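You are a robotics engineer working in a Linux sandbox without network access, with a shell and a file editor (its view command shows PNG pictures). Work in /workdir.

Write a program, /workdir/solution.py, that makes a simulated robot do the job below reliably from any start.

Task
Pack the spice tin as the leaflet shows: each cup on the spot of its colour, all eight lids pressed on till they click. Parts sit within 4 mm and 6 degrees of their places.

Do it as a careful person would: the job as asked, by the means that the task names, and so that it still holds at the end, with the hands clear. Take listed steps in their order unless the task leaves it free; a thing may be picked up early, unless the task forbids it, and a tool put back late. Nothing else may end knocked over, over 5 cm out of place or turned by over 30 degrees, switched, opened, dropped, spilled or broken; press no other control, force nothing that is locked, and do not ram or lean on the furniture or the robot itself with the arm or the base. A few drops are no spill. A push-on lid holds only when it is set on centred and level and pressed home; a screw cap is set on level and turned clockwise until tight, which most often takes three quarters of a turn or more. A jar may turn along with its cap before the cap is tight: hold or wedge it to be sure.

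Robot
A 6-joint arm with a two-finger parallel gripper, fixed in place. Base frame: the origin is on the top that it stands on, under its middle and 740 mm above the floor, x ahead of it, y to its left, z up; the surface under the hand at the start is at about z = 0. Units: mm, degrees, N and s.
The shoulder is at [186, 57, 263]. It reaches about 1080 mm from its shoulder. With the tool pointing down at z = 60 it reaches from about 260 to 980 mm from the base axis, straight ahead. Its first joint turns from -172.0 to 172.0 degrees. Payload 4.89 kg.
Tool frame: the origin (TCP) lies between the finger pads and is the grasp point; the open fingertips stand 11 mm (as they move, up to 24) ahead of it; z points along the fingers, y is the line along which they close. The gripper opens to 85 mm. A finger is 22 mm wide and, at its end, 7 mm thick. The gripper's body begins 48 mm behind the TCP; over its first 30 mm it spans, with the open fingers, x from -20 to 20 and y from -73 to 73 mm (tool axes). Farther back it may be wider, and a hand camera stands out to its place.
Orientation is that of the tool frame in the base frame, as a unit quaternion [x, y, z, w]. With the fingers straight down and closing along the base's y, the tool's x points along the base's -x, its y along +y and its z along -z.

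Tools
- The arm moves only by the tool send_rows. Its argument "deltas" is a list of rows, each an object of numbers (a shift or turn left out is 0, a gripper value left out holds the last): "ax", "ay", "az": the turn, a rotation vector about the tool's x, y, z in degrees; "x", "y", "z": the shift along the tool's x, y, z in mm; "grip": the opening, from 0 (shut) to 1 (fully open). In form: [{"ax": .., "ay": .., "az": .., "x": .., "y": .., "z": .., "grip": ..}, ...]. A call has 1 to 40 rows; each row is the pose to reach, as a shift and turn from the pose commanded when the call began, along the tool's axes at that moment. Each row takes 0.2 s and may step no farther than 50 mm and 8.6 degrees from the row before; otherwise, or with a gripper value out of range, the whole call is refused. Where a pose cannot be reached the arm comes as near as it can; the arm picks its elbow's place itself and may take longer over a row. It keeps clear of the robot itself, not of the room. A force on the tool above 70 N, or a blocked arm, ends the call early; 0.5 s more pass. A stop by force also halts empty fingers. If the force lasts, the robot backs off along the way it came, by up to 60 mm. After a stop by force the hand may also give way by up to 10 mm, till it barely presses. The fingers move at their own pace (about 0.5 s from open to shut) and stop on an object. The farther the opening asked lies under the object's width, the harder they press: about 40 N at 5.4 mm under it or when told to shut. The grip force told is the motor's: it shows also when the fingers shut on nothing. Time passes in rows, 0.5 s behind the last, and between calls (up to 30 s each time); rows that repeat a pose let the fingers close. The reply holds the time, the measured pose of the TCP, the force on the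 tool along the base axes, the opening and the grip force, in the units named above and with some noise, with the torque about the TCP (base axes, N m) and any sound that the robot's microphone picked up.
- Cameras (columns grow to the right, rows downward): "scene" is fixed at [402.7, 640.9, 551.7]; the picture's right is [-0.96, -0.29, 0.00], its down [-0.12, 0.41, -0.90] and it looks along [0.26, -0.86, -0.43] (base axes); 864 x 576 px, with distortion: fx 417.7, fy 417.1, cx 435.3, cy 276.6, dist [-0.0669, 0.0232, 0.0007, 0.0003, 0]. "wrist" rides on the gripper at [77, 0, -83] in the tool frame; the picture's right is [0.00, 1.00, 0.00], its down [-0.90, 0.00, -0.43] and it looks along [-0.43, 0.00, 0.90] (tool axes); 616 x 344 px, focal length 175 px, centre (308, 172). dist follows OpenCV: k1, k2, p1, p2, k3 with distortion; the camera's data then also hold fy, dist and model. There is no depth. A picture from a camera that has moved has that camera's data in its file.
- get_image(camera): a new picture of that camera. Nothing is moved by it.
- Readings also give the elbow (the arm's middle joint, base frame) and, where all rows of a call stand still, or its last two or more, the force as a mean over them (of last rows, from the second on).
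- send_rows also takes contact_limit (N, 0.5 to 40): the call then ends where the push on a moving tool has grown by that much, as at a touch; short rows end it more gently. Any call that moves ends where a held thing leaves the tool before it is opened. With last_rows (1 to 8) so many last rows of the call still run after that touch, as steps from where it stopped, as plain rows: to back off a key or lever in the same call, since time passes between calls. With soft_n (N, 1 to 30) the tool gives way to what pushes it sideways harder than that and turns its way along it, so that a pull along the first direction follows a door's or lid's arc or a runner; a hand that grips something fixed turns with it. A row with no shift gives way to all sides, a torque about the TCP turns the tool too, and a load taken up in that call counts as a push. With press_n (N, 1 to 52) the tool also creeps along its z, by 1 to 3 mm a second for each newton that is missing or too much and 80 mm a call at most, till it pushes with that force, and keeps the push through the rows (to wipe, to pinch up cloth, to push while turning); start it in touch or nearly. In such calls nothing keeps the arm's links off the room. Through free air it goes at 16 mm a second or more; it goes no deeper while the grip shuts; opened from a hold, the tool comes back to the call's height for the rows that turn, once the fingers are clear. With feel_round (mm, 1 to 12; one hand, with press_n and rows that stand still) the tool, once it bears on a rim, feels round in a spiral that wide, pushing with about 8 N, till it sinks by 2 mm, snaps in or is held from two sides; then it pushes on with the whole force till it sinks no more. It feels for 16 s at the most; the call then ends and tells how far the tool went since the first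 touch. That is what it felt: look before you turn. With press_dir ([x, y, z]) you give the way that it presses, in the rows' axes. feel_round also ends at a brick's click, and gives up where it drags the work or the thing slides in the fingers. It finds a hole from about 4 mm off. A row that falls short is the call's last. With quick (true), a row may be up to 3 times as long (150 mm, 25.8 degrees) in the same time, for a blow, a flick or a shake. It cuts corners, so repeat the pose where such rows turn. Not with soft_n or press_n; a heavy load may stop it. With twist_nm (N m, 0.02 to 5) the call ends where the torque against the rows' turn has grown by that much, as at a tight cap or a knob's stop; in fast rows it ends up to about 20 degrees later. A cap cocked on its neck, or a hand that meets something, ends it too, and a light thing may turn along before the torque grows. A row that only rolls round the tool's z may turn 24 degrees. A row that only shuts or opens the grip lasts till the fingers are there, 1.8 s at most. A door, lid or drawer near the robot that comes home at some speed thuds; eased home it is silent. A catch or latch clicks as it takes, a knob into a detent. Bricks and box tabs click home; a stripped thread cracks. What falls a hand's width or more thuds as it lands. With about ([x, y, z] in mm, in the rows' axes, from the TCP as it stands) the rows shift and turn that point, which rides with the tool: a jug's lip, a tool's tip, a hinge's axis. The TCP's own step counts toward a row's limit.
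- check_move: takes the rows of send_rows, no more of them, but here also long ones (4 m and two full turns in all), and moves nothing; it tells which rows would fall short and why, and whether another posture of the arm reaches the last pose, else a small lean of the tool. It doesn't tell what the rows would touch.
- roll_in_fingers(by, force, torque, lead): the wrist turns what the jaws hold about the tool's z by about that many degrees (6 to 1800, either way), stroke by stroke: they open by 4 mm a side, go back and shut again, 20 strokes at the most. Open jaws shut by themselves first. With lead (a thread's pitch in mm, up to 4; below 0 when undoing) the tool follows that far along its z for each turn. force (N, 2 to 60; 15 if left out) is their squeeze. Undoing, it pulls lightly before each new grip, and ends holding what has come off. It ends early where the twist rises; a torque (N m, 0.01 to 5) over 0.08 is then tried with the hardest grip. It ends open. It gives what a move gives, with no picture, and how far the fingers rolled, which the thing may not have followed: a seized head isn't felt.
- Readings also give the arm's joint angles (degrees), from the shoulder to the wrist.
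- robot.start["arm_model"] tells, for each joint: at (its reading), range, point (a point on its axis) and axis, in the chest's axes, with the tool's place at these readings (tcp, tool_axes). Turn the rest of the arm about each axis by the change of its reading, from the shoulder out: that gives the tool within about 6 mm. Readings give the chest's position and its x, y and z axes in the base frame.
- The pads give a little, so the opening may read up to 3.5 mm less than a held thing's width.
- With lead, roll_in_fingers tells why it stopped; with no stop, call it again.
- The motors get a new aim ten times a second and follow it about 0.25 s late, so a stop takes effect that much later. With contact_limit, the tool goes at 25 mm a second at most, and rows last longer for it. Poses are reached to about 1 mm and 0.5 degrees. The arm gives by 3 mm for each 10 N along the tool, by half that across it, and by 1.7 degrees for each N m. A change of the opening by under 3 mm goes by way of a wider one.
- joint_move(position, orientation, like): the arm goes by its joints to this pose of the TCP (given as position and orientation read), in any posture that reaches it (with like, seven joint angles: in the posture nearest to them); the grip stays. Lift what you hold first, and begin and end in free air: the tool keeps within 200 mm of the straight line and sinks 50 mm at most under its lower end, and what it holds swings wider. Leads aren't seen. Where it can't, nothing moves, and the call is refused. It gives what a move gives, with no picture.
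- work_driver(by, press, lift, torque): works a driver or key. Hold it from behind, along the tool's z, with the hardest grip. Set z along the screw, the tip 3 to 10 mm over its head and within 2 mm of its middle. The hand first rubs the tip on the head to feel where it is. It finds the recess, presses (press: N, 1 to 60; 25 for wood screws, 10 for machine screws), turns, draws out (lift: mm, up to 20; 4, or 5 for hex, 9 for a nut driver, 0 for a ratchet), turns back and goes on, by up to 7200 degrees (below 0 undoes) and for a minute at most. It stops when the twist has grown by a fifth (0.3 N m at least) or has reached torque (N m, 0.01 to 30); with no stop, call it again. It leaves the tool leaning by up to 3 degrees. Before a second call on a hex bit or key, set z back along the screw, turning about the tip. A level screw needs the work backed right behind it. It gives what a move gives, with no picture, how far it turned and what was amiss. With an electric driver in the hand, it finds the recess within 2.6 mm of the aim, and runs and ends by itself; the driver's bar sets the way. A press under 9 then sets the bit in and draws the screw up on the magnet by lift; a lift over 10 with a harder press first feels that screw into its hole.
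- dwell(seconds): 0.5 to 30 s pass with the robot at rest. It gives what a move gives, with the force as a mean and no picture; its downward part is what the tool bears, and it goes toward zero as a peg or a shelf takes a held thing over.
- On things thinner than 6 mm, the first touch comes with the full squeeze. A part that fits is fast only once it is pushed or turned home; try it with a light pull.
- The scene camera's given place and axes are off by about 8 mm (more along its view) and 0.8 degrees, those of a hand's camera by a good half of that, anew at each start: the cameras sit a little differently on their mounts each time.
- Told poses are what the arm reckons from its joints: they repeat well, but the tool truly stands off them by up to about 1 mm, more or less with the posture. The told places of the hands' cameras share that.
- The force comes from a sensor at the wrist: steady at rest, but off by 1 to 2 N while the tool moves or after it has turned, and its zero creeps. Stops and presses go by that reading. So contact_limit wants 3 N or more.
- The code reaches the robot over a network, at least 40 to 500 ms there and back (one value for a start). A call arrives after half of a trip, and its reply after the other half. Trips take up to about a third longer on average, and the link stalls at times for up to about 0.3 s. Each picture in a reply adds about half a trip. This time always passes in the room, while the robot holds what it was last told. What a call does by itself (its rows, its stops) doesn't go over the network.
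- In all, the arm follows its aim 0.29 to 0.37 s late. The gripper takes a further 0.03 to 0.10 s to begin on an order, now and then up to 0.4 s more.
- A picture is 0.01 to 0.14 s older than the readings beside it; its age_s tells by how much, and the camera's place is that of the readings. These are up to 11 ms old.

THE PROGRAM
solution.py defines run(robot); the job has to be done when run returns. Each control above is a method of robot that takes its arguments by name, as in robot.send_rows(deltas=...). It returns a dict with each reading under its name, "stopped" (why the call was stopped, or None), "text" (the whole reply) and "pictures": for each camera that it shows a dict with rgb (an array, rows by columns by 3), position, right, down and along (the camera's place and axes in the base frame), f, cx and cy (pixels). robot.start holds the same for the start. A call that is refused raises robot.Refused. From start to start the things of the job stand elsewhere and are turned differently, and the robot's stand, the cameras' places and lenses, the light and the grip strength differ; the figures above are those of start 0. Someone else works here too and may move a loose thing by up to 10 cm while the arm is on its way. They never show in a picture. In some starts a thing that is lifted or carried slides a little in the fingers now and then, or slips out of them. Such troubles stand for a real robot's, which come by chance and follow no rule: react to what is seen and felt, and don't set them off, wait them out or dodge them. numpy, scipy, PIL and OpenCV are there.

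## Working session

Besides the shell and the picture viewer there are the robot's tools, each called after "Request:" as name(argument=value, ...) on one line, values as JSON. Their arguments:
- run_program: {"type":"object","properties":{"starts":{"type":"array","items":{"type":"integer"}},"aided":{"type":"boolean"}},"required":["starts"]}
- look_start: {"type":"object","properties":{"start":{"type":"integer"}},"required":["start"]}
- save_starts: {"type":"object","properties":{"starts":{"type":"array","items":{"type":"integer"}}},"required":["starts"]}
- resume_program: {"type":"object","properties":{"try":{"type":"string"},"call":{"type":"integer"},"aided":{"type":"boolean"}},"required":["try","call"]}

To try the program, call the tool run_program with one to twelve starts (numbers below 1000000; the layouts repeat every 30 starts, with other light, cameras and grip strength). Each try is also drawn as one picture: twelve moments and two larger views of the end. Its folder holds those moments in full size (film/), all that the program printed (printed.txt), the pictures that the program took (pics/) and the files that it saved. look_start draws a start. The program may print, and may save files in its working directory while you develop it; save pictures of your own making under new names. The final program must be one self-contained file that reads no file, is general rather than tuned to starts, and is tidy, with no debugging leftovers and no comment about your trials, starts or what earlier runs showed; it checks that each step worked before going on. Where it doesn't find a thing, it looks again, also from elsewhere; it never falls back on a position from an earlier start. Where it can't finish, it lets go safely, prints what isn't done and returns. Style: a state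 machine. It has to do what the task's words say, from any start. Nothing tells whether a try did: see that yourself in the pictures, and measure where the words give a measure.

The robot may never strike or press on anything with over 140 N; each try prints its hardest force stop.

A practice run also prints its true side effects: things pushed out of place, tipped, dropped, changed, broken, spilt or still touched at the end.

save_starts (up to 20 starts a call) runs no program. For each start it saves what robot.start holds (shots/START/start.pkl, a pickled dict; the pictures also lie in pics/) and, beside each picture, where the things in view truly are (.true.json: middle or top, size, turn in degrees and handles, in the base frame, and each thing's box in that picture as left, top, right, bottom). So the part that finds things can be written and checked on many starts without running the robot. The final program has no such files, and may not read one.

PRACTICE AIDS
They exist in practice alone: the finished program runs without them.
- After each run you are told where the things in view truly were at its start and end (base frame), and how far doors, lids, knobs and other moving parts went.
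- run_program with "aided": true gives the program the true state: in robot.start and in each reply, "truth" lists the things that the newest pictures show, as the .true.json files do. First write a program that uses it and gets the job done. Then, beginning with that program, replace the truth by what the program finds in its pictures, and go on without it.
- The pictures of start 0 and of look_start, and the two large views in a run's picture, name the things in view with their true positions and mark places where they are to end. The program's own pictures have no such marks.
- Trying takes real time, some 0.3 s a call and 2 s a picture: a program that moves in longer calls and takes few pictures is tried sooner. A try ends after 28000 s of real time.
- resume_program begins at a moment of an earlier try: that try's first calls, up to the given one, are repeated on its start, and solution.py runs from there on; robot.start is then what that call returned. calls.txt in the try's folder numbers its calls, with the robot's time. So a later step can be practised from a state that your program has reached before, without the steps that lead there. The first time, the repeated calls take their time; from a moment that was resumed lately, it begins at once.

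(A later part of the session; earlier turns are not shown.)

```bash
    first, last = heading_of(start.axes), heading_of(goal.axes)
    slant = turn_z(-first) @ start.axes
    swing = Rotation.from_matrix(turn_z(-last) @ goal.axes @ slant.T).as_rotvec(degrees=True)
    return Pose(start.point + share * (goal.point - start.point),
                turn_z(first + share * (last - first)) @ turn_by(share * swing) @ slant)


class Reach:
    """Tells from the arm's model whether a pose of the tool leaves the elbow a little bent."""

    def __init__(self, start):
        model = start["arm_model"]
        chest = Pose(np.array(start["chest position"], float), np.array(start["chest axes"], float).T)
        base, shoulder, _, elbow, wrist, knuckle, _ = np.array(model["point"], float)
        hinge = np.array(model["axis"][1], float)

        def link(a, b):
            return np.linalg.norm(np.cross(b - a, hinge))

        self.base = chest.outward(base)
        self.aside = float((knuckle - base) @ hinge)
        self.longest = link(shoulder, elbow) + link(elbow, wrist) - 8.0
        self.wrist = link(wrist, knuckle)
        self.hand = float((np.array(model["tcp"]) - knuckle) @ np.array(model["tool_axes"][2]))

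    def allows(self, pose):
        root = pose.point - self.hand * pose.axes[:, 2] - self.base
        radius = math.hypot(root[0], root[1])
        if radius < 1.5 * abs(self.aside):
            return False
        bearing = math.atan2(root[1], root[0]) - math.asin(self.aside / radius)
        hinge = np.array([-math.sin(bearing), math.cos(bearing), 0.0])
        ahead = np.cross(pose.axes[:, 2], hinge)
        wrist = root - self.aside * hinge - self.wrist * ahead / np.linalg.norm(ahead)
        return np.linalg.norm(wrist) <= self.longest


class Arm:
    """Sends the tool along straight lines and keeps track of the pose that it was told to take."""

    def __init__(self, robot):
        self.robot = robot
        self.reply = robot.start
        self.aim = self.pose
        self.mount = np.zeros(6)
        self.clicks = 0

    @property
    def pose(self):
        return Pose(np.array(self.reply["position"], float), Rotation.from_quat(self.reply["orientation"]).as_matrix())

    @property
    def opening(self):
        return float(np.clip(self.reply["gripper_width"], 0.0, FULL_OPENING))

    def listen(self, reply):
        heard = " ".join(line for line in reply["text"].splitlines() if line.startswith("heard"))
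        self.clicks += "snap" in heard or "click" in heard
        return reply

    def look(self):
        reply = self.listen(self.robot.get_image(camera="wrist"))
        return Picture(reply["pictures"]["wrist"], self.mount, self.pose, self.opening)

    def grip(self, opening):
        rows = [{"grip": opening / FULL_OPENING}] * 3
        self.reply = self.listen(self.robot.send_rows(deltas=rows))

    def row(self, pose, opening):
        change = self.aim.relative(pose)
        values = np.r_[change.point, Rotation.from_matrix(change.axes).as_rotvec(degrees=True)]
        row = dict(zip(("x", "y", "z", "ax", "ay", "az"), values.tolist()))
        return row if opening is None else {**row, "grip": opening / FULL_OPENING}

    def move(self, goal, step=40.0, opening=None, touch=None):
        """Go to `goal` in rows of `step` mm, or till the push grows by `touch` N. True if it got there."""
        start = self.aim
        turn = abs(heading_of(goal.axes) - heading_of(start.axes)) + abs(
            math.degrees(math.acos(np.clip(-goal.axes[2, 2], -1, 1)) - math.acos(np.clip(-start.axes[2, 2], -1, 1))))
        turn = max(turn, math.degrees(Rotation.from_matrix(start.axes.T @ goal.axes).magnitude()))
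        count = max(1, math.ceil(np.linalg.norm(goal.point - start.point) / step), math.ceil(turn / 7.5))
        path = [between(start, goal, (k + 1) / count) for k in range(count)] + [goal]
        limits = {} if touch is None else {"contact_limit": touch}
        per_call = 22 if turn > 150 else 40
        for first in range(0, len(path), per_call):
            leg = path[first:first + per_call]
            self.reply = self.listen(self.robot.send_rows(deltas=[self.row(pose, opening) for pose in leg], **limits))
            miss = leg[-1].relative(self.pose)
            if (self.reply["stopped"] or np.linalg.norm(miss.point) > 3.0
                    or math.degrees(Rotation.from_matrix(miss.axes).magnitude()) > 2.0):
                self.aim = self.pose
                return False
            self.aim = leg[-1]
        if touch is None:
            # What is left between the aim and the reading at rest is in part a drift of the aim.
            self.aim = between(self.aim, self.pose, 0.4)
        return True

    def rise_to(self, height, step=25.0):
        """Go straight up, if the tool is under this height."""
        return self.aim.point[2] > height - 1.0 or self.move(self.aim.raised(height - self.aim.point[2]), step)


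# ---------------------------------------------------------------------------------------------
# Room for the hand
# ---------------------------------------------------------------------------------------------

CAMERA_BOX = ((55, 100), (-22, 22), (-105, -62))


def hand_points(opening):
    """Points along the edges of the hand's boxes, in the tool frame."""
    points = []
    for k, box in enumerate(finger_boxes(opening) + [CAMERA_BOX]):
        pitch = 3.0 if k % 4 == 0 and k < 8 else 9.0
        for axis in range(3):
            sides = list(box)
            sides[axis] = np.linspace(*box[axis], math.ceil((box[axis][1] - box[axis][0]) / pitch) + 1)
            points.extend(itertools.product(*sides))
    return np.unique(np.array(points, float), axis=0)


class Room:
    """What stands in the hand's way: upright cylinders, the tin's wall and the ground round the work."""

    def __init__(self, columns, tin, ground, board):
        self.columns = np.array(columns, float).reshape(-1, 4)  # x, y, radius, top
        self.tin, self.ground, self.board = tin, ground, board

    def clearance(self, points):
        """The least gap between these points and the room, as they come down from above."""
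        flat, height = points[:, :2], points[:, 2]
        wall = np.abs(np.linalg.norm(flat - self.tin.point[:2], axis=1) - (TIN_RADIUS + TIN_INNER_RADIUS) / 2)
        gaps = [np.maximum(wall - (TIN_RADIUS - TIN_INNER_RADIUS) / 2, height - self.tin.point[2] - TIN_RIM.height)]
        # The leaflet and other things may stand beyond the ground that the parts cover.
        beyond = (flat @ self.ground[:, :2].T + self.ground[:, 2]).max(axis=1)
        gaps.append(45.0 + 0.4 * (height - self.board) - beyond)
        beside = np.linalg.norm(flat[:, None] - self.columns[:, :2], axis=2) - self.columns[:, 2]
        gaps.append(np.maximum(beside, height[:, None] - self.columns[:, 3]).ravel())
        return float(np.concatenate(gaps).min())


def make_hold(kind, lean, offset):
    """The pose of a level part in the frame of a tool that grips it, leaning, `offset` ahead of its middle."""
    axes = tool_axes(0.0, lean)
    corner = 11.0 * math.sin(math.radians(lean))
    depth = kind.reach_down - (0.0 if kind is CUP else corner)
    along = depth / math.cos(math.radians(lean)) - fingertip(kind.width)
    return Pose(np.array([offset, 0.0, 0.0]) + along * axes[:, 2], axes).relative(Pose(np.zeros(3)))


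def tool_pose(hold, point, heading):
    """The pose of the tool that puts the held part level, with its top at `point`."""
    axes = turn_z(heading - heading_of(hold.axes.T)) @ hold.axes.T
    return Pose(point - axes @ hold.point, axes)
E
cat > dev/p5_job.py <<'E'


# ---------------------------------------------------------------------------------------------
# The job
# ---------------------------------------------------------------------------------------------

HEADINGS = range(-WIDEST_HEADING, WIDEST_HEADING + 1, 10)
LEANS = (0, 8, 14, 18, 22, 26, 30, 35, 40, 45)
SURVEY_HEIGHT = 345.0
RELEASE_GAP = {CUP: 5.5, LID: 12.0, COVER: 14.0}
TRIES = 6


class GiveUp(Exception):
    """The job can't be finished."""


@dataclass(eq=False)
class Thing:
    """A loose part, as it was last seen."""
    kind: Kind
    pose: Pose
    grain: float
    colour_costs: np.ndarray = None


@dataclass
class Grasp:
    hold: Pose
    heading: float
    opening: float
    seat_heading: float


class Job:
    """The state machine. Each state is a method that returns the next state."""

    def __init__(self, robot):
        self.arm = Arm(robot)
        self.reach = Reach(robot.start)
        self.tin = None
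        self.board = None
        self.ground = None
        self.white = None
        self.spot_of = {}
        self.loose = []
        self.cups = {}  # spot: the pose of the cup's rim in the tin's frame
        self.lids = set()  # the spots whose lids have clicked
        self.covered = False
        self.kind = self.colour = self.spot = None  # the step in hand
        self.part = self.grasp = self.hold = None
        self.tries = {}

    def run(self):
        state = self.find_tin
        try:
            while state:
                state = state()
        except (GiveUp, self.arm.robot.Refused) as reason:
            self.let_go()
            print(f"Not finished: {reason}. Still to do: {', '.join(self.undone()) or 'the last check'}.")
        else:
            print("The tin is packed: seven cups on their spots, and all eight lids clicked.")

    # -- Bookkeeping

    def undone(self):
        cups = [f"the {colour} cup" for colour in LEAFLET_ORDER if self.spot_of.get(colour) not in self.cups]
        lids = len(SPOTS) - len(self.lids)
        return cups + [f"{lids} small lid(s)"] * (lids > 0) + ["the large lid"] * (not self.covered)

    def count(self, what, limit=TRIES):
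        """Count one more try at `what` in the step in hand; give up after too many."""
        key = (what, self.kind, self.spot)
        self.tries[key] = self.tries.get(key, 0) + 1
        if self.tries[key] > limit:
            raise GiveUp(f"{limit} tries to {what} failed" + (f" for the {self.step_name()}" if self.kind else ""))
        return self.tries[key]

    def step_name(self):
        return {CUP: f"{self.colour} cup", LID: f"lid of the {self.colour} cup", COVER: "large lid"}[self.kind]

    def seat(self):
        """Where the top of the part in hand is to end."""
        if self.kind is LID:
            return self.tin.outward((*self.cups[self.spot].point[:2], LID.seat))
        return spot_place(self.tin, self.spot, self.kind.seat)

    def cup_solids(self):
        return [solid(CUP, self.tin.compose(cup)) for cup in self.cups.values()]

    def room(self, without=None):
        parts = [(thing.kind, thing.pose.point) for thing in self.loose if thing is not without]
        parts += [(CUP, self.tin.outward(cup.point)) for cup in self.cups.values()]
        parts += [(LID, self.tin.outward((*self.cups[spot].point[:2], LID.seat))) for spot in self.lids]
        columns = [(*point[:2], radius, point[2] - depth) for kind, point in parts for radius, depth in kind.columns]
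        covered = np.vstack([self.ground, circle(self.tin.point, TIN_RADIUS)]
                            + [circle(point, kind.radius) for kind, point in parts])
        return Room(columns, self.tin, ConvexHull(covered[:, :2]).equations, self.board)

    def clear_height(self):
        """A height that is over the tin and over all the parts."""
        tops = [self.tin.point[2] + (COVER.seat if self.covered else TIN_RIM.height)]
        return max(tops + [thing.pose.point[2] for thing in self.loose]) + 16.0

    def travel_height(self):
        """The height of the TCP at which the fingers and what they hold pass over everything."""
        if self.hold is None:
            return self.clear_height() + fingertip(0.0)
        return tool_pose(self.hold, (self.clear_height() - 3.0 + self.kind.height) * UP, 0.0).point[2]

    # -- Moving and looking

    def travel(self, goal, opening=None):
        """Up, over and down to `goal`. False if the arm was stopped."""
        step = 45.0 if self.hold is None else 30.0
        height = self.travel_height()
        if not self.arm.rise_to(height):
            return False
        over = goal.raised(max(0.0, height - goal.point[2]))
        if not all(self.reach.allows(between(self.arm.aim, over, share)) for share in (0.15, 0.3, 0.5, 0.7, 0.85)):
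            inward = self.tin.point[:2] - self.arm.aim.point[:2]
            if not self.arm.move(Pose(self.arm.aim.point + 0.4 * np.r_[inward, 0.0], self.arm.aim.axes), step):
                return False
        return self.arm.move(over, step, opening) and (over.point[2] < goal.point[2] + 0.5 or self.arm.move(goal, 20.0))

    def viewpoint(self, over, height):
        """A pose of the tool over a place, from which the camera has it in view."""
        bearing = over[:2] - self.reach.base[:2]
        for back in range(0, 400, 20):
            for lean in LEANS[:6]:
                point = over[:2] - back * bearing / np.linalg.norm(bearing)
                pose = Pose(np.r_[point, height], tool_axes(0.0, lean))
                if self.reach.allows(pose):
                    return pose
        raise GiveUp("a place to look from is out of reach")

    def take_stock(self, picture):
        """Bring the list of loose parts up to date with what a picture shows."""
        span = min(1.1 * (picture.camera.point[2] - self.board), 330.0)
        view = picture.masked([tin_solid(self.tin)])
        for kind in (CUP, COVER, LID):
            centre = np.r_[picture.tool.point[:2], self.board + kind.height]
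            known = [thing for thing in self.loose if thing.kind is kind]
            missing = {thing for thing in known if self.in_plain_view(view, thing, centre, span)}
            for pose in find_standing(view, kind, centre, span):
                grain = picture.grain(pose.point)
                if grain > 2.4 or flat_distance(pose.point, self.tin.point) < TIN_RADIUS:
                    continue
                thing = min(known, key=lambda other: flat_distance(other.pose.point, pose.point), default=None)
                if thing is None or flat_distance(thing.pose.point, pose.point) > 15.0:
                    thing = Thing(kind, pose, math.inf)
                    self.loose.append(thing)
                missing.discard(thing)
                if grain < 1.3 * thing.grain or flat_distance(thing.pose.point, pose.point) > 3.0 * grain:
                    thing.pose, thing.grain = pose, grain
                    costs = cup_colour_costs(view, pose.point, self.white) if kind is CUP else None
                    thing.colour_costs = thing.colour_costs if costs is None else costs
            self.loose = [thing for thing in self.loose if thing not in missing]
        self.loose = [thing for thing in self.loose if thing.kind is not CUP
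                      or (thing.colour_costs is not None and thing.colour_costs.min() < 0.3)]

    def in_plain_view(self, view, thing, centre, span):
        if np.abs(thing.pose.point - centre)[:2].max() > span - 10 or view.grain(thing.pose.point) > 1.6:
            return False
        others = [solid(other.kind, other.pose) for other in self.loose if other is not thing and other.kind is CUP
                  and thing.kind is not CUP]
        pixels = view.project(thing.pose.outward(ring_points(thing.kind.rings)[0]))
        return view.masked(others).shows(pixels).mean() > 0.9

    def follow_tin(self, picture, hidden=()):
        """Update the tin's pose from a picture. False if the tin is not where it was."""
        view = picture.masked(hidden)
        rim = fit_rings(view, (TIN_RIM,), self.tin, (3, 3, 0.3, 0, 0, 0))
        if rim.support[0] < 0.65 or rim.in_view[0] < 0.18:
            return False
        floor = floor_view(view, rim.pose, self.cup_solids())
        free = [ring for spot, ring in enumerate(SPOTS) if spot not in self.cups]
        pose = rim.pose
        if free:
            pose = fit_rings(floor, free, pose, (0.15, 0.15, 0.1, 0, 0, 0.5), (3.0, 1.5)).pose
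        self.tin = Pose(np.r_[pose.point[:2], self.board + TIN_FLOOR], pose.axes)
        return True

    def refind_tin(self, picture, hidden=()):
        """Find the tin in a picture after it was moved. False if it doesn't show."""
        view = picture.masked(hidden)
        for middle in find_rims(view, self.tin.point, 150.0):
            turn = wheel_turn(view, middle, with_cups=bool(self.cups))
            if turn is None:
                continue
            poses = [Pose(middle, turn_z(turn + 60 * k)) for k in range(6)]
            self.tin = min(poses, key=lambda pose: self.colour_misfit(view, pose))
            return self.follow_tin(picture, hidden)
        return False

    def colour_misfit(self, view, tin):
        """How badly the colours of the spots and the spices agree with this pose of the tin."""
        floor = floor_view(view, tin, [solid(CUP, tin.compose(cup)) for cup in self.cups.values()])
        misfits = []
        for k, colour in enumerate(LEAFLET_ORDER):
            spot = self.spot_of[colour]
            if spot in self.cups:
                seen, shades = view.colour(circle(spot_place(tin, spot, CUP.seat - 2), 16.0)), SPICE_SHADES
            else:
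                seen, shades = floor.colour(disc(spot_place(tin, spot), 15.0)), SPOT_SHADES
            if seen is not None:
                misfits.append(shade_costs(seen, self.white, shades)[k])
        return np.mean(misfits) if misfits else math.inf

    def held_solids(self):
        if self.hold is None or self.kind is LID:
            return []
        return [solid(self.kind, self.arm.pose.compose(self.hold))]

    def look_at_tin(self):
        """Look into the tin from over its middle, and from higher up if it isn't there."""
        for rise in (0.0, 0.0, 90.0, 0.0, 200.0, 0.0):
            axes = self.arm.aim.axes if self.hold else tool_axes(heading_of(self.arm.aim.axes))
            ahead = turn_z(heading_of(axes))[:, 0] * (15.0 + 0.15 * rise)
            goal = Pose(np.r_[self.tin.point[:2], self.travel_height() + rise] + ahead, axes)
            if not self.travel(goal, None if self.hold else FULL_OPENING):
                return None
            picture = self.arm.look()
            before = self.tin.point
            found = self.follow_tin(picture, self.held_solids()) or self.refind_tin(picture, self.held_solids())
            if found and rise == 0.0 and flat_distance(before, self.tin.point) < 15.0:
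                return picture
        raise GiveUp("the tin is not to be seen")

    def still_held(self):
        return self.arm.opening > self.kind.width - 6.0

    # -- Planning

    def seat_headings(self, hold):
        """The hand's clearance at the seat, for each heading that the arm can take there."""
        room, seat = self.room(self.part), self.seat()
        points = hand_points(self.kind.width + RELEASE_GAP[self.kind])
        poses = {heading: tool_pose(hold, seat, heading) for heading in HEADINGS}
        return {heading: room.clearance(pose.outward(points)) for heading, pose in poses.items()
                if self.reach.allows(pose) and self.reach.allows(pose.raised(75.0))}

    def plan_grasp(self):
        """The grasp with room for the hand both where the part stands and where it goes."""
        room, top = self.room(self.part), self.part.pose.point
        openings = {gap: hand_points(self.kind.width + gap) for gap in (15.0, 6.0)}
        best, least = None, math.inf
        for offset in (0.0, 3.0, -3.0, 6.0, -6.0) if self.kind is CUP else (0.0,):
            holds = {lean: make_hold(self.kind, lean, offset) for lean in LEANS}
            seats = {}
            for heading in HEADINGS:
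                poses = ((lean, tool_pose(hold, top, heading)) for lean, hold in holds.items())
                lean, pose = next(((lean, pose) for lean, pose in poses if self.reach.allows(pose)
                                   and self.reach.allows(pose.raised(80.0))), (None, None))
                if pose is None:
                    continue
                if lean not in seats:
                    seats[lean] = self.seat_headings(holds[lean])
                for gap, points in openings.items():
                    here = room.clearance(pose.outward(points))
                    for seat_heading, there in seats[lean].items():
                        cost = (crampedness(here) + crampedness(there) + 0.08 * lean + 0.25 * abs(offset) - 0.15 * gap
                                + 0.004 * abs(heading) + (0.8 + 0.004 * abs(seat_heading - heading)) * (seat_heading != heading))
                        if cost < least and here > 0.0:
                            best, least = Grasp(holds[lean], heading, self.kind.width + gap, seat_heading), cost
        return best

    def pick_part(self):
        """The loose part that the step in hand needs, or None."""
        things = [thing for thing in self.loose if thing.kind is self.kind]
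        if self.kind is not CUP:
            return min(things, key=lambda thing: flat_distance(thing.pose.point, self.arm.aim.point), default=None)
        wanted = LEAFLET_ORDER.index(self.colour)
        things = [thing for thing in things if np.argmin(thing.colour_costs) == wanted]
        return min(things, key=lambda thing: thing.colour_costs[wanted], default=None)

    # -- States

    def find_tin(self):
        """Look down from high over the table till the tin is seen."""
        self.count("find the tin", 3)
        self.arm.mount = np.zeros(6)
        self.arm.rise_to(SURVEY_HEIGHT, 40.0)
        for bearing, distance in itertools.product((0, 30, -30), (650.0, 450.0, 850.0)):
            place = turn_z(bearing) @ (distance, 0.0, 0.0)
            self.arm.move(self.viewpoint(place, SURVEY_HEIGHT), 45.0, FULL_OPENING)
            self.tin = find_empty_tin(self.arm.look(), place + 10.0 * UP, 300.0)
            if self.tin:
                return self.calibrate_camera
        raise GiveUp("the tin is not to be seen")

    def calibrate_camera(self):
        """Look at the tin from several sides, to learn how the camera sits and what colour each spot has."""
        pictures, tins = [], []
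        for heading, lean, ahead, rise in ((0, 0, 20, 230), (0, 0, 20, 105), (0, 25, -15, 105), (0, -25, 45, 105),
                                           (-100, 0, 20, 105), (100, 0, 20, 105)):
            point = self.tin.point + turn_z(heading) @ (ahead, 0.0, rise)
            if not self.reach.allows(Pose(point, tool_axes(heading, lean))):
                continue
            self.arm.move(Pose(point, tool_axes(heading, lean)), 45.0)
            picture = self.arm.look()
            tin = find_empty_tin(picture, self.tin.point, 45.0)
            if tin:
                pictures.append(picture)
                tins.append(tin)
        if len(pictures) < 5:
            return self.find_tin
        mount, tin, worst = calibrate(pictures, tins)
        if worst > 0.6:
            return self.find_tin
        self.arm.mount, self.tin, self.board = mount, tin, tin.point[2] - TIN_FLOOR
        self.white, self.spot_of = name_spots(pictures[1:], tin)
        self.ground = circle(tin.point, TIN_RADIUS)
        self.take_stock(pictures[0])
        return self.survey

    def survey(self):
        """Look round the tin for the loose parts, till all that are still needed have been seen."""
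        round_ = self.count("find the loose parts", 3)
        needed = {CUP: len(SPOTS) - len(self.cups), LID: len(SPOTS) - len(self.lids), COVER: 1}
        outward = self.tin.point[:2] - self.reach.base[:2]
        outward = np.r_[outward / np.linalg.norm(outward), 0.0]
        stations = [(260, 0), (-190, 0), (30, 130), (330, 130), (-190, 150), (0, 0), (330, -70), (-190, -70)]
        for k, (ahead, aside) in enumerate(stations):
            if self.kind and self.pick_part():
                break
            if not self.kind and k >= 2 and all(
                    sum(thing.kind is kind for thing in self.loose) >= number for kind, number in needed.items()):
                break
            place = self.tin.point + ahead * outward + aside * np.cross(UP, outward)
            self.travel(self.viewpoint(place, self.board + (190.0, 150.0, 230.0)[round_ - 1]), FULL_OPENING)
            picture = self.arm.look()
            self.follow_tin(picture) or self.refind_tin(picture)
            self.take_stock(picture)
        if not self.kind:
            self.ground = np.vstack([self.ground] + [circle(thing.pose.point, thing.kind.radius) for thing in self.loose])
        return self.choose_step

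    def choose_step(self):
        """The first step of the leaflet that isn't done."""
        steps = [(CUP, colour) for colour in LEAFLET_ORDER if self.spot_of[colour] not in self.cups]
        steps += [(LID, colour) for colour in LEAFLET_ORDER if self.spot_of[colour] not in self.lids]
        steps += [] if self.covered else [(COVER, None)]
        if not steps:
            return self.park
        self.kind, self.colour = steps[0]
        self.spot = self.spot_of.get(self.colour, 0)
        return self.locate

    def locate(self):
        """Go over the part and see that it is there."""
        self.count("reach it", 4 * TRIES)
        self.part = self.pick_part()
        if self.part is None:
            return self.survey
        self.grasp = self.plan_grasp()
        expected = self.part.pose.point
        if self.grasp is None:
            self.count("find room to grip it", 2)
            goal = self.viewpoint(expected, self.travel_height())
        else:
            goal = tool_pose(self.grasp.hold, expected, self.grasp.heading)
            goal = goal.raised(self.travel_height() - goal.point[2])
        if not self.travel(goal, FULL_OPENING):
            return self.locate
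        self.part.grain = math.inf
        self.take_stock(self.arm.look())
        if (self.grasp is None or self.pick_part() is not self.part or self.part.grain == math.inf
                or flat_distance(self.part.pose.point, expected) > 6.0):
            return self.locate
        return self.take

    def take(self):
        """Come down round the part, shut the fingers and lift it."""
        self.count("grip it")
        goal = tool_pose(self.grasp.hold, self.part.pose.point, self.grasp.heading)
        self.arm.move(goal.raised(self.kind.reach_down + 12.0), 20.0, self.grasp.opening)
        picture = self.arm.look()
        fit = fit_rings(picture, self.kind.rings, self.part.pose, (2, 2, 0.1, 0, 0, 0), (3.0, 1.5))
        if fit.support.min() < 0.5 or flat_distance(fit.pose.point, self.part.pose.point) > 3.0:
            return self.locate
        goal = tool_pose(self.grasp.hold, (fit.pose.point + self.part.pose.point) / 2, self.grasp.heading)
        if not self.arm.move(goal, 4.0, touch=6.0):
            return self.locate
        self.arm.grip(0.0)
        if abs(self.arm.opening - self.kind.width) > 4.0:
            self.arm.grip(self.grasp.opening)
            return self.locate
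        self.loose.remove(self.part)
        self.hold = self.grasp.hold
        return self.carry

    def carry(self):
        """Bring the part over its seat."""
        self.count("carry it", 3 * TRIES)
        goal = tool_pose(self.hold, self.seat(), self.grasp.seat_heading)
        arrived = self.travel(goal.raised(self.travel_height() - goal.point[2]))
        if not self.still_held():
            return self.recover
        return self.line_up if arrived else self.carry

    def see_hold(self, picture):
        """Update how the part lies in the fingers. False if the picture doesn't tell."""
        fit = find_held(picture, self.kind, self.hold)
        if fit.support[-1] < 0.5:
            return False
        self.hold = picture.tool.relative(fit.pose)
        return True

    def line_up(self):
        """See how the part lies in the fingers and where its seat is."""
        self.count("line it up", 3 * TRIES)
        picture = self.arm.look()
        self.see_hold(picture)
        before = self.seat()
        if not self.follow_tin(picture, self.held_solids()):
            if self.look_at_tin() is None and not self.still_held():
                return self.recover
        elif self.kind is LID:
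            self.see_cup(picture, self.spot)
        gaps = self.seat_headings(self.hold)
        heading = min(gaps, key=lambda h: crampedness(gaps[h]) + 1.0 * (h != self.grasp.seat_heading)
                      + 0.005 * abs(h - self.grasp.seat_heading), default=None)
        if heading is None or gaps[heading] < -0.7:
            return self.set_aside
        if heading != self.grasp.seat_heading or flat_distance(before, self.seat()) > 4.0:
            self.grasp.seat_heading = heading
            return self.carry
        return self.set_down

    def see_cup(self, picture, spot):
        """Fit the cup on a spot; keep its place and return True if it stands in its well."""
        place = spot_place(self.tin, spot, CUP.seat)
        fit = fit_rings(picture, CUP.rings, Pose(place), (3, 3, 2, 3, 3, 0))
        if (fit.support[0] < 0.6 or flat_distance(fit.pose.point, place) > 3.0
                or abs(fit.pose.point[2] - place[2]) > 2.0 or fit.pose.tilt > 4.0):
            return False
        level = fit_rings(picture, CUP.rings, Pose(np.r_[fit.pose.point[:2], place[2]]), (2, 2, 0.1, 0, 0, 0), (2.0, 1.5))
        self.cups[spot] = Pose(self.tin.inward(level.pose.point))
        return True

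    def height_over_seat(self):
        return self.arm.pose.outward(self.hold.point)[2] - self.seat()[2]

    def set_down(self):
        """Lower the part till it touches, and see that it touched at its seat."""
        attempt = self.count("seat it", 2 * TRIES)
        shift = turn_z(120.0 * attempt) @ (1.5, 0.0, 0.0) * (attempt > 2)
        goal = tool_pose(self.hold, self.seat() + shift, self.grasp.seat_heading)
        self.clicks_before = self.arm.clicks
        free = (self.arm.move(goal.raised(self.arm.aim.point[2] - goal.point[2]), 20.0)
                and self.arm.move(goal.raised(10.0), 5.0, touch=6.0)
                and self.arm.move(goal.raised(-5.0), 1.2, touch=4.0))
        if not self.still_held():
            return self.recover
        allowed = 1.8 if self.kind is CUP else 3.0
        if free or abs(self.height_over_seat()) > allowed:
            self.see_hold(self.arm.look())
            if free or abs(self.height_over_seat()) > allowed:
                return self.set_aside if attempt % 4 == 0 else self.carry
        return self.release if self.kind is CUP else self.press

    def press(self):
        """Press the lid straight down, harder each time, till it clicks."""
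        for force in (14.0, 20.0, 27.0):
            self.arm.move(self.arm.aim.raised(-5.0 - 0.5 * force), 1.2, touch=force)
            if self.arm.clicks > self.clicks_before:
                return self.release
        return self.set_aside if self.count("press it on") % 2 == 0 else self.carry

    def release(self):
        """Open just enough, and leave straight up."""
        self.arm.grip(self.arm.opening + RELEASE_GAP[self.kind])
        self.hold = None
        if self.kind is CUP:
            self.cups[self.spot] = Pose(np.array([*SPOTS[self.spot].offset, CUP.seat]))
        elif self.kind is LID:
            self.lids.add(self.spot)
        else:
            self.covered = True
        self.arm.move(self.arm.aim.raised(self.kind.reach_down + 5.0), 7.0)
        return self.check

    def check(self):
        """See that all that was put into the tin is in its place."""
        if self.covered:
            return self.choose_step
        picture = self.look_at_tin()
        if picture is None:
            self.count("look into the tin")
            return self.check
        for spot in list(self.cups):
            if not self.see_cup(picture, spot):
                print("cup not seated", spot)
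        return self.choose_step

    def set_aside(self):
        raise GiveUp("set aside")

    def recover(self):
        """The part has left the fingers: look for it where that happened."""
        self.count("hold on to it", 2 * TRIES)
        self.hold = None
        place = self.arm.pose.point
        self.arm.grip(FULL_OPENING if place[2] > self.travel_height() - 5 else self.kind.width + RELEASE_GAP[self.kind])
        self.travel(self.viewpoint(place, self.travel_height() + 40.0), FULL_OPENING)
        picture = self.arm.look()
        self.follow_tin(picture) or self.refind_tin(picture)
        self.take_stock(picture)
        return self.locate

    def park(self):
        """Take the hand well clear."""
        self.arm.move(self.arm.aim.raised(120.0), 40.0, FULL_OPENING)
        return None

    def let_go(self):
        pass


def crampedness(gap):
    """The cost of a gap beside the hand: none for a wide one, steep for a narrow one."""
    return 0.3 * max(0.0, 8.0 - gap) + 1.5 * max(0.0, 3.0 - gap) + 5.0 * max(0.0, 1.0 - gap)


def run(robot):
    Job(robot).run()
E
cat > dev/tail.py <<'E'


# ======================= dev tail =======================
import pickle as _pk, time as _tm
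np.set_printoptions(precision=1, suppress=True, linewidth=200)
_LOG = []
class _Spy:
    def __init__(s, r): s.r = r; s.start = r.start; s.Refused = r.Refused; s.n = 0; s.truth = None; s.tag=''; _LOG.append(('start', {}, r.start))
    def send_rows(s, **kw):
        o = s.r.send_rows(**kw); s.n += 1; _LOG.append(('send_rows', kw, o))
        ex = [x for x in o['text'].split('\n') if x.split(':')[0] not in ('time','position','orientation','ft_force','wrist_torque','gripper_width','finger_force','joint angles','elbow','chest position','chest axes',"joints allow a turn about the tool's z of",'mean force')]
        if ex: print(f'     [{s.n}]', np.array(o['position']), 'w', o['gripper_width'], 'lim', kw.get('contact_limit'), [e.replace('the force on the tool changed by as much as was asked', 'TOUCH').split(';')[0] for e in ex])
        return o
    def get_image(s, **kw):
        o = s.r.get_image(**kw); s.n += 1; _LOG.append(('get_image', kw, o))
        t = o.get('truth'); s.truth = t['things'] if isinstance(t, dict) else t
        return o
def _true(job, kind, point):
    T = job.arm.robot.truth
    if not T: return None, None
    key = {CUP: 'cup', LID: 'small', COVER: 'large', None: 'tin'}[kind]
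    T = [t for t in T if key in t['name'].split()]
    if not T: return None, None
    t = min(T, key=lambda t: flat_distance(t['centre'], point))
    return t, np.array(t['centre'])
def _wrap(name):
    f = getattr(Job, name)
    def g(self):
        r = self.arm.robot
        n0 = r.n; hold0 = self.hold
        nxt = f(self); extra = ''
        if name == 'calibrate_camera': extra = f'mount {np.round(self.arm.mount,2).tolist()} tin {self.tin.point} {self.spot_of}'
        if name == 'survey': extra = ' '.join(f"{LEAFLET_ORDER[int(np.argmin(t.colour_costs))] if t.kind is CUP else t.kind.name[0]}({t.pose.point[0]:.0f},{t.pose.point[1]:.0f})" for t in self.loose)
        if name == 'choose_step' and self.kind: extra = '======== ' + self.step_name() + f" t={self.arm.reply['time']}"
        if name == 'locate' and self.part is not None and self.grasp:
            t, c = _true(self, self.kind, self.part.pose.point); g_ = self.grasp
            extra = f"at {self.part.pose.point} tilt {self.part.pose.tilt:.0f} true {c} head {g_.heading}->{g_.seat_heading} lean {math.degrees(math.acos(min(1,-g_.hold.axes[2,2]))):.0f} hold {g_.hold.point} open {g_.opening}"
        if name == 'line_up' and self.hold is not None:
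            d = self.grasp.hold.relative(self.hold); P = self.arm.pose.compose(self.hold)
            t, c = _true(self, self.kind, P.point); t2, c2 = _true(self, None, self.tin.point)
            extra = f"slid {self.hold.point-self.grasp.hold.point} tilt {d.tilt:.1f}" + (f" est-true {P.outward((0,0,-self.kind.height/2))-c} tt {t['tilt']}" if t else '') + (f" tin-true {(self.tin.point-c2)[:2]}" if t2 else '') + f" gap {self.seat_headings(self.hold).get(self.grasp.seat_heading,-99):.1f}"
        if name in ('set_down', 'press') and self.hold is not None: extra = f'over seat {self.height_over_seat():.1f}'
        if name == 'check' and self.spot in self.cups: extra = f'tin {self.tin.point[:2]} {math.degrees(math.atan2(self.tin.axes[1,0],self.tin.axes[0,0])):.1f} cup off {(self.cups[self.spot].point[:2]-SPOTS[self.spot].offset)}'
        if name not in ('release',) or extra: print(f'{n0:3d} {name}>{nxt.__name__ if nxt else None}', extra)
        return nxt
    g.__name__ = name
    setattr(Job, name, g)
for _n in ('find_tin calibrate_camera survey choose_step locate take carry line_up set_down press release check set_aside recover park look_for_strays').split():
    if hasattr(Job, _n): _wrap(_n)
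def run(robot):
    import contextlib, io
    buf = io.StringIO()
    try:
        with contextlib.redirect_stdout(buf):
            Job(_Spy(robot)).run()
    finally:
        _pk.dump(_LOG, open('log.pkl', 'wb'))
        open('trace.txt', 'w').write(buf.getvalue())
        print(buf.getvalue().strip().split('\n')[-1], 'cpu %.0f' % _tm.process_time())
E
cat > dev/build.sh <<'E'
#!/bin/bash
cd /workdir; cat dev/p[0-9]_*.py > solution.py
if [ "$1" != final ]; then cat dev/tail.py >> solution.py; fi
python3 -c "import ast;ast.parse(open('solution.py').read())"
E
chmod +x dev/build.sh; dev/build.sh
cat > dev/t7.py <<'E'
exec(open('dev/load.py').read())
m=np.load('dev/corr0.npy')
for f,kind,lean,off in [('005_start0/white_h',CUP,20,0),('005_start0/green_h',CUP,0,0),('005_start0/green_d',CUP,0,0),('005_start0/black_h',CUP,20,6),('005_start0/red_h',CUP,25,0),('006_start0/l0_g',LID,0,0),('006_start0/l0_h',LID,0,0),('006_start0/l0_d',LID,0,0),('006_start0/l1_h',LID,0,0),('006_start0/l2_h',LID,0,0),('006_start0/l3_h',LID,0,0),('006_start0/l4_h',LID,0,0),('006_start0/big_h',COVER,0,0)]:
    p=ld(f'runs/{f}.pkl',m); h=make_hold(kind,lean,off); t0=time.time()
    fit=find_held(p,kind,h); r=p.tool.relative(fit.pose)
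    c=fit.pose.outward((0,0,-kind.height/2)); t=min(p.truth,key=lambda t:np.linalg.norm(t['centre']-c))
    print(f,'slid',r.point-h.point,'tilt %.1f'%fit.pose.tilt,fit.support,fit.in_view,'err',c-t['centre'],t['tilt'],'%.1fs'%(time.time()-t0))
st=pickle.load(open('shots/0/start.pkl','rb')); R=Reach(st); print(R.__dict__)
for l in LEANS: print(l,R.allows(tool_pose(make_hold(CUP,l,0),np.array([1045,-100,48.]),0)),end=' ')
E
python3 dev/t7.py
```

```text
005_start0/white_h slid [-2.2  -0.23  3.98] tilt 0.4 [0.67] [0.7] err [ 2.65  0.02 -0.78] 0 0.3s
005_start0/green_h slid [ 0.92 -0.13  0.5 ] tilt 0.5 [0.91] [0.7] err [-0.29  0.57  1.11] 0 0.2s
005_start0/green_d slid [ 2.32 -0.09 -0.78] tilt 1.1 [0.86] [0.67] err [-1.6   2.27  2.3 ] 0 0.2s
005_start0/black_h slid [-2.26  0.76  5.42] tilt 3.0 [0.84] [0.67] err [ 4.37  0.06 -1.99] 0 0.2s
005_start0/red_h slid [-0.06  0.36  1.72] tilt 0.3 [1.] [0.66] err [-1.1   0.12  0.71] 0 0.3s
006_start0/l0_g slid [0.68 0.2  0.68] tilt 0.5 [1. 1.] [0.44 0.66] err [-0.15  0.5   0.06] 0 0.3s
006_start0/l0_h slid [0.53 0.38 0.31] tilt 0.8 [1.   0.93] [0.47 0.66] err [ 0.16 -0.24  0.44] 0 0.3s
006_start0/l0_d slid [0.06 0.08 2.16] tilt 0.4 [1.   0.77] [0.47 0.67] err [ 0.87  0.36 -1.02] 0 0.4s
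006_start0/l1_h slid [ 2.    0.28 -0.53] tilt 0.5 [0.86 0.88] [0.44 0.67] err [-0.59  0.35  0.27] 0 0.4s
006_start0/l2_h slid [ 1.22  0.41 -2.42] tilt 2.7 [0.67 0.86] [0.47 0.67] err [-0.89  0.33  0.47] 0 0.3s
006_start0/l3_h slid [ 1.58  0.41 -2.26] tilt 0.6 [0.93 0.89] [0.47 0.69] err [-0.15 -0.06  0.3 ] 0 0.3s
006_start0/l4_h slid [ 0.13  0.75 -2.28] tilt 1.4 [0.87 0.84] [0.47 0.67] err [-0.44  0.88  0.23] 0 0.3s
006_start0/big_h slid [-1.48  0.05  0.44] tilt 0.3 [0.7  1.   0.83] [0.62 0.75 0.73] err [ 0.09 -0.43 -0.8 ] 0 0.6s
{'base': array([ 60. ,   0.1, 263. ]), 'aside': 134.01803, 'longest': np.float64(809.0387510451075), 'wrist': np.float64(0.025909999999996103), 'hand': 242.03147}
0 False 8 False 14 False 18 False 22 False 26 False 30 False 35 False 40 False 45 False 
```

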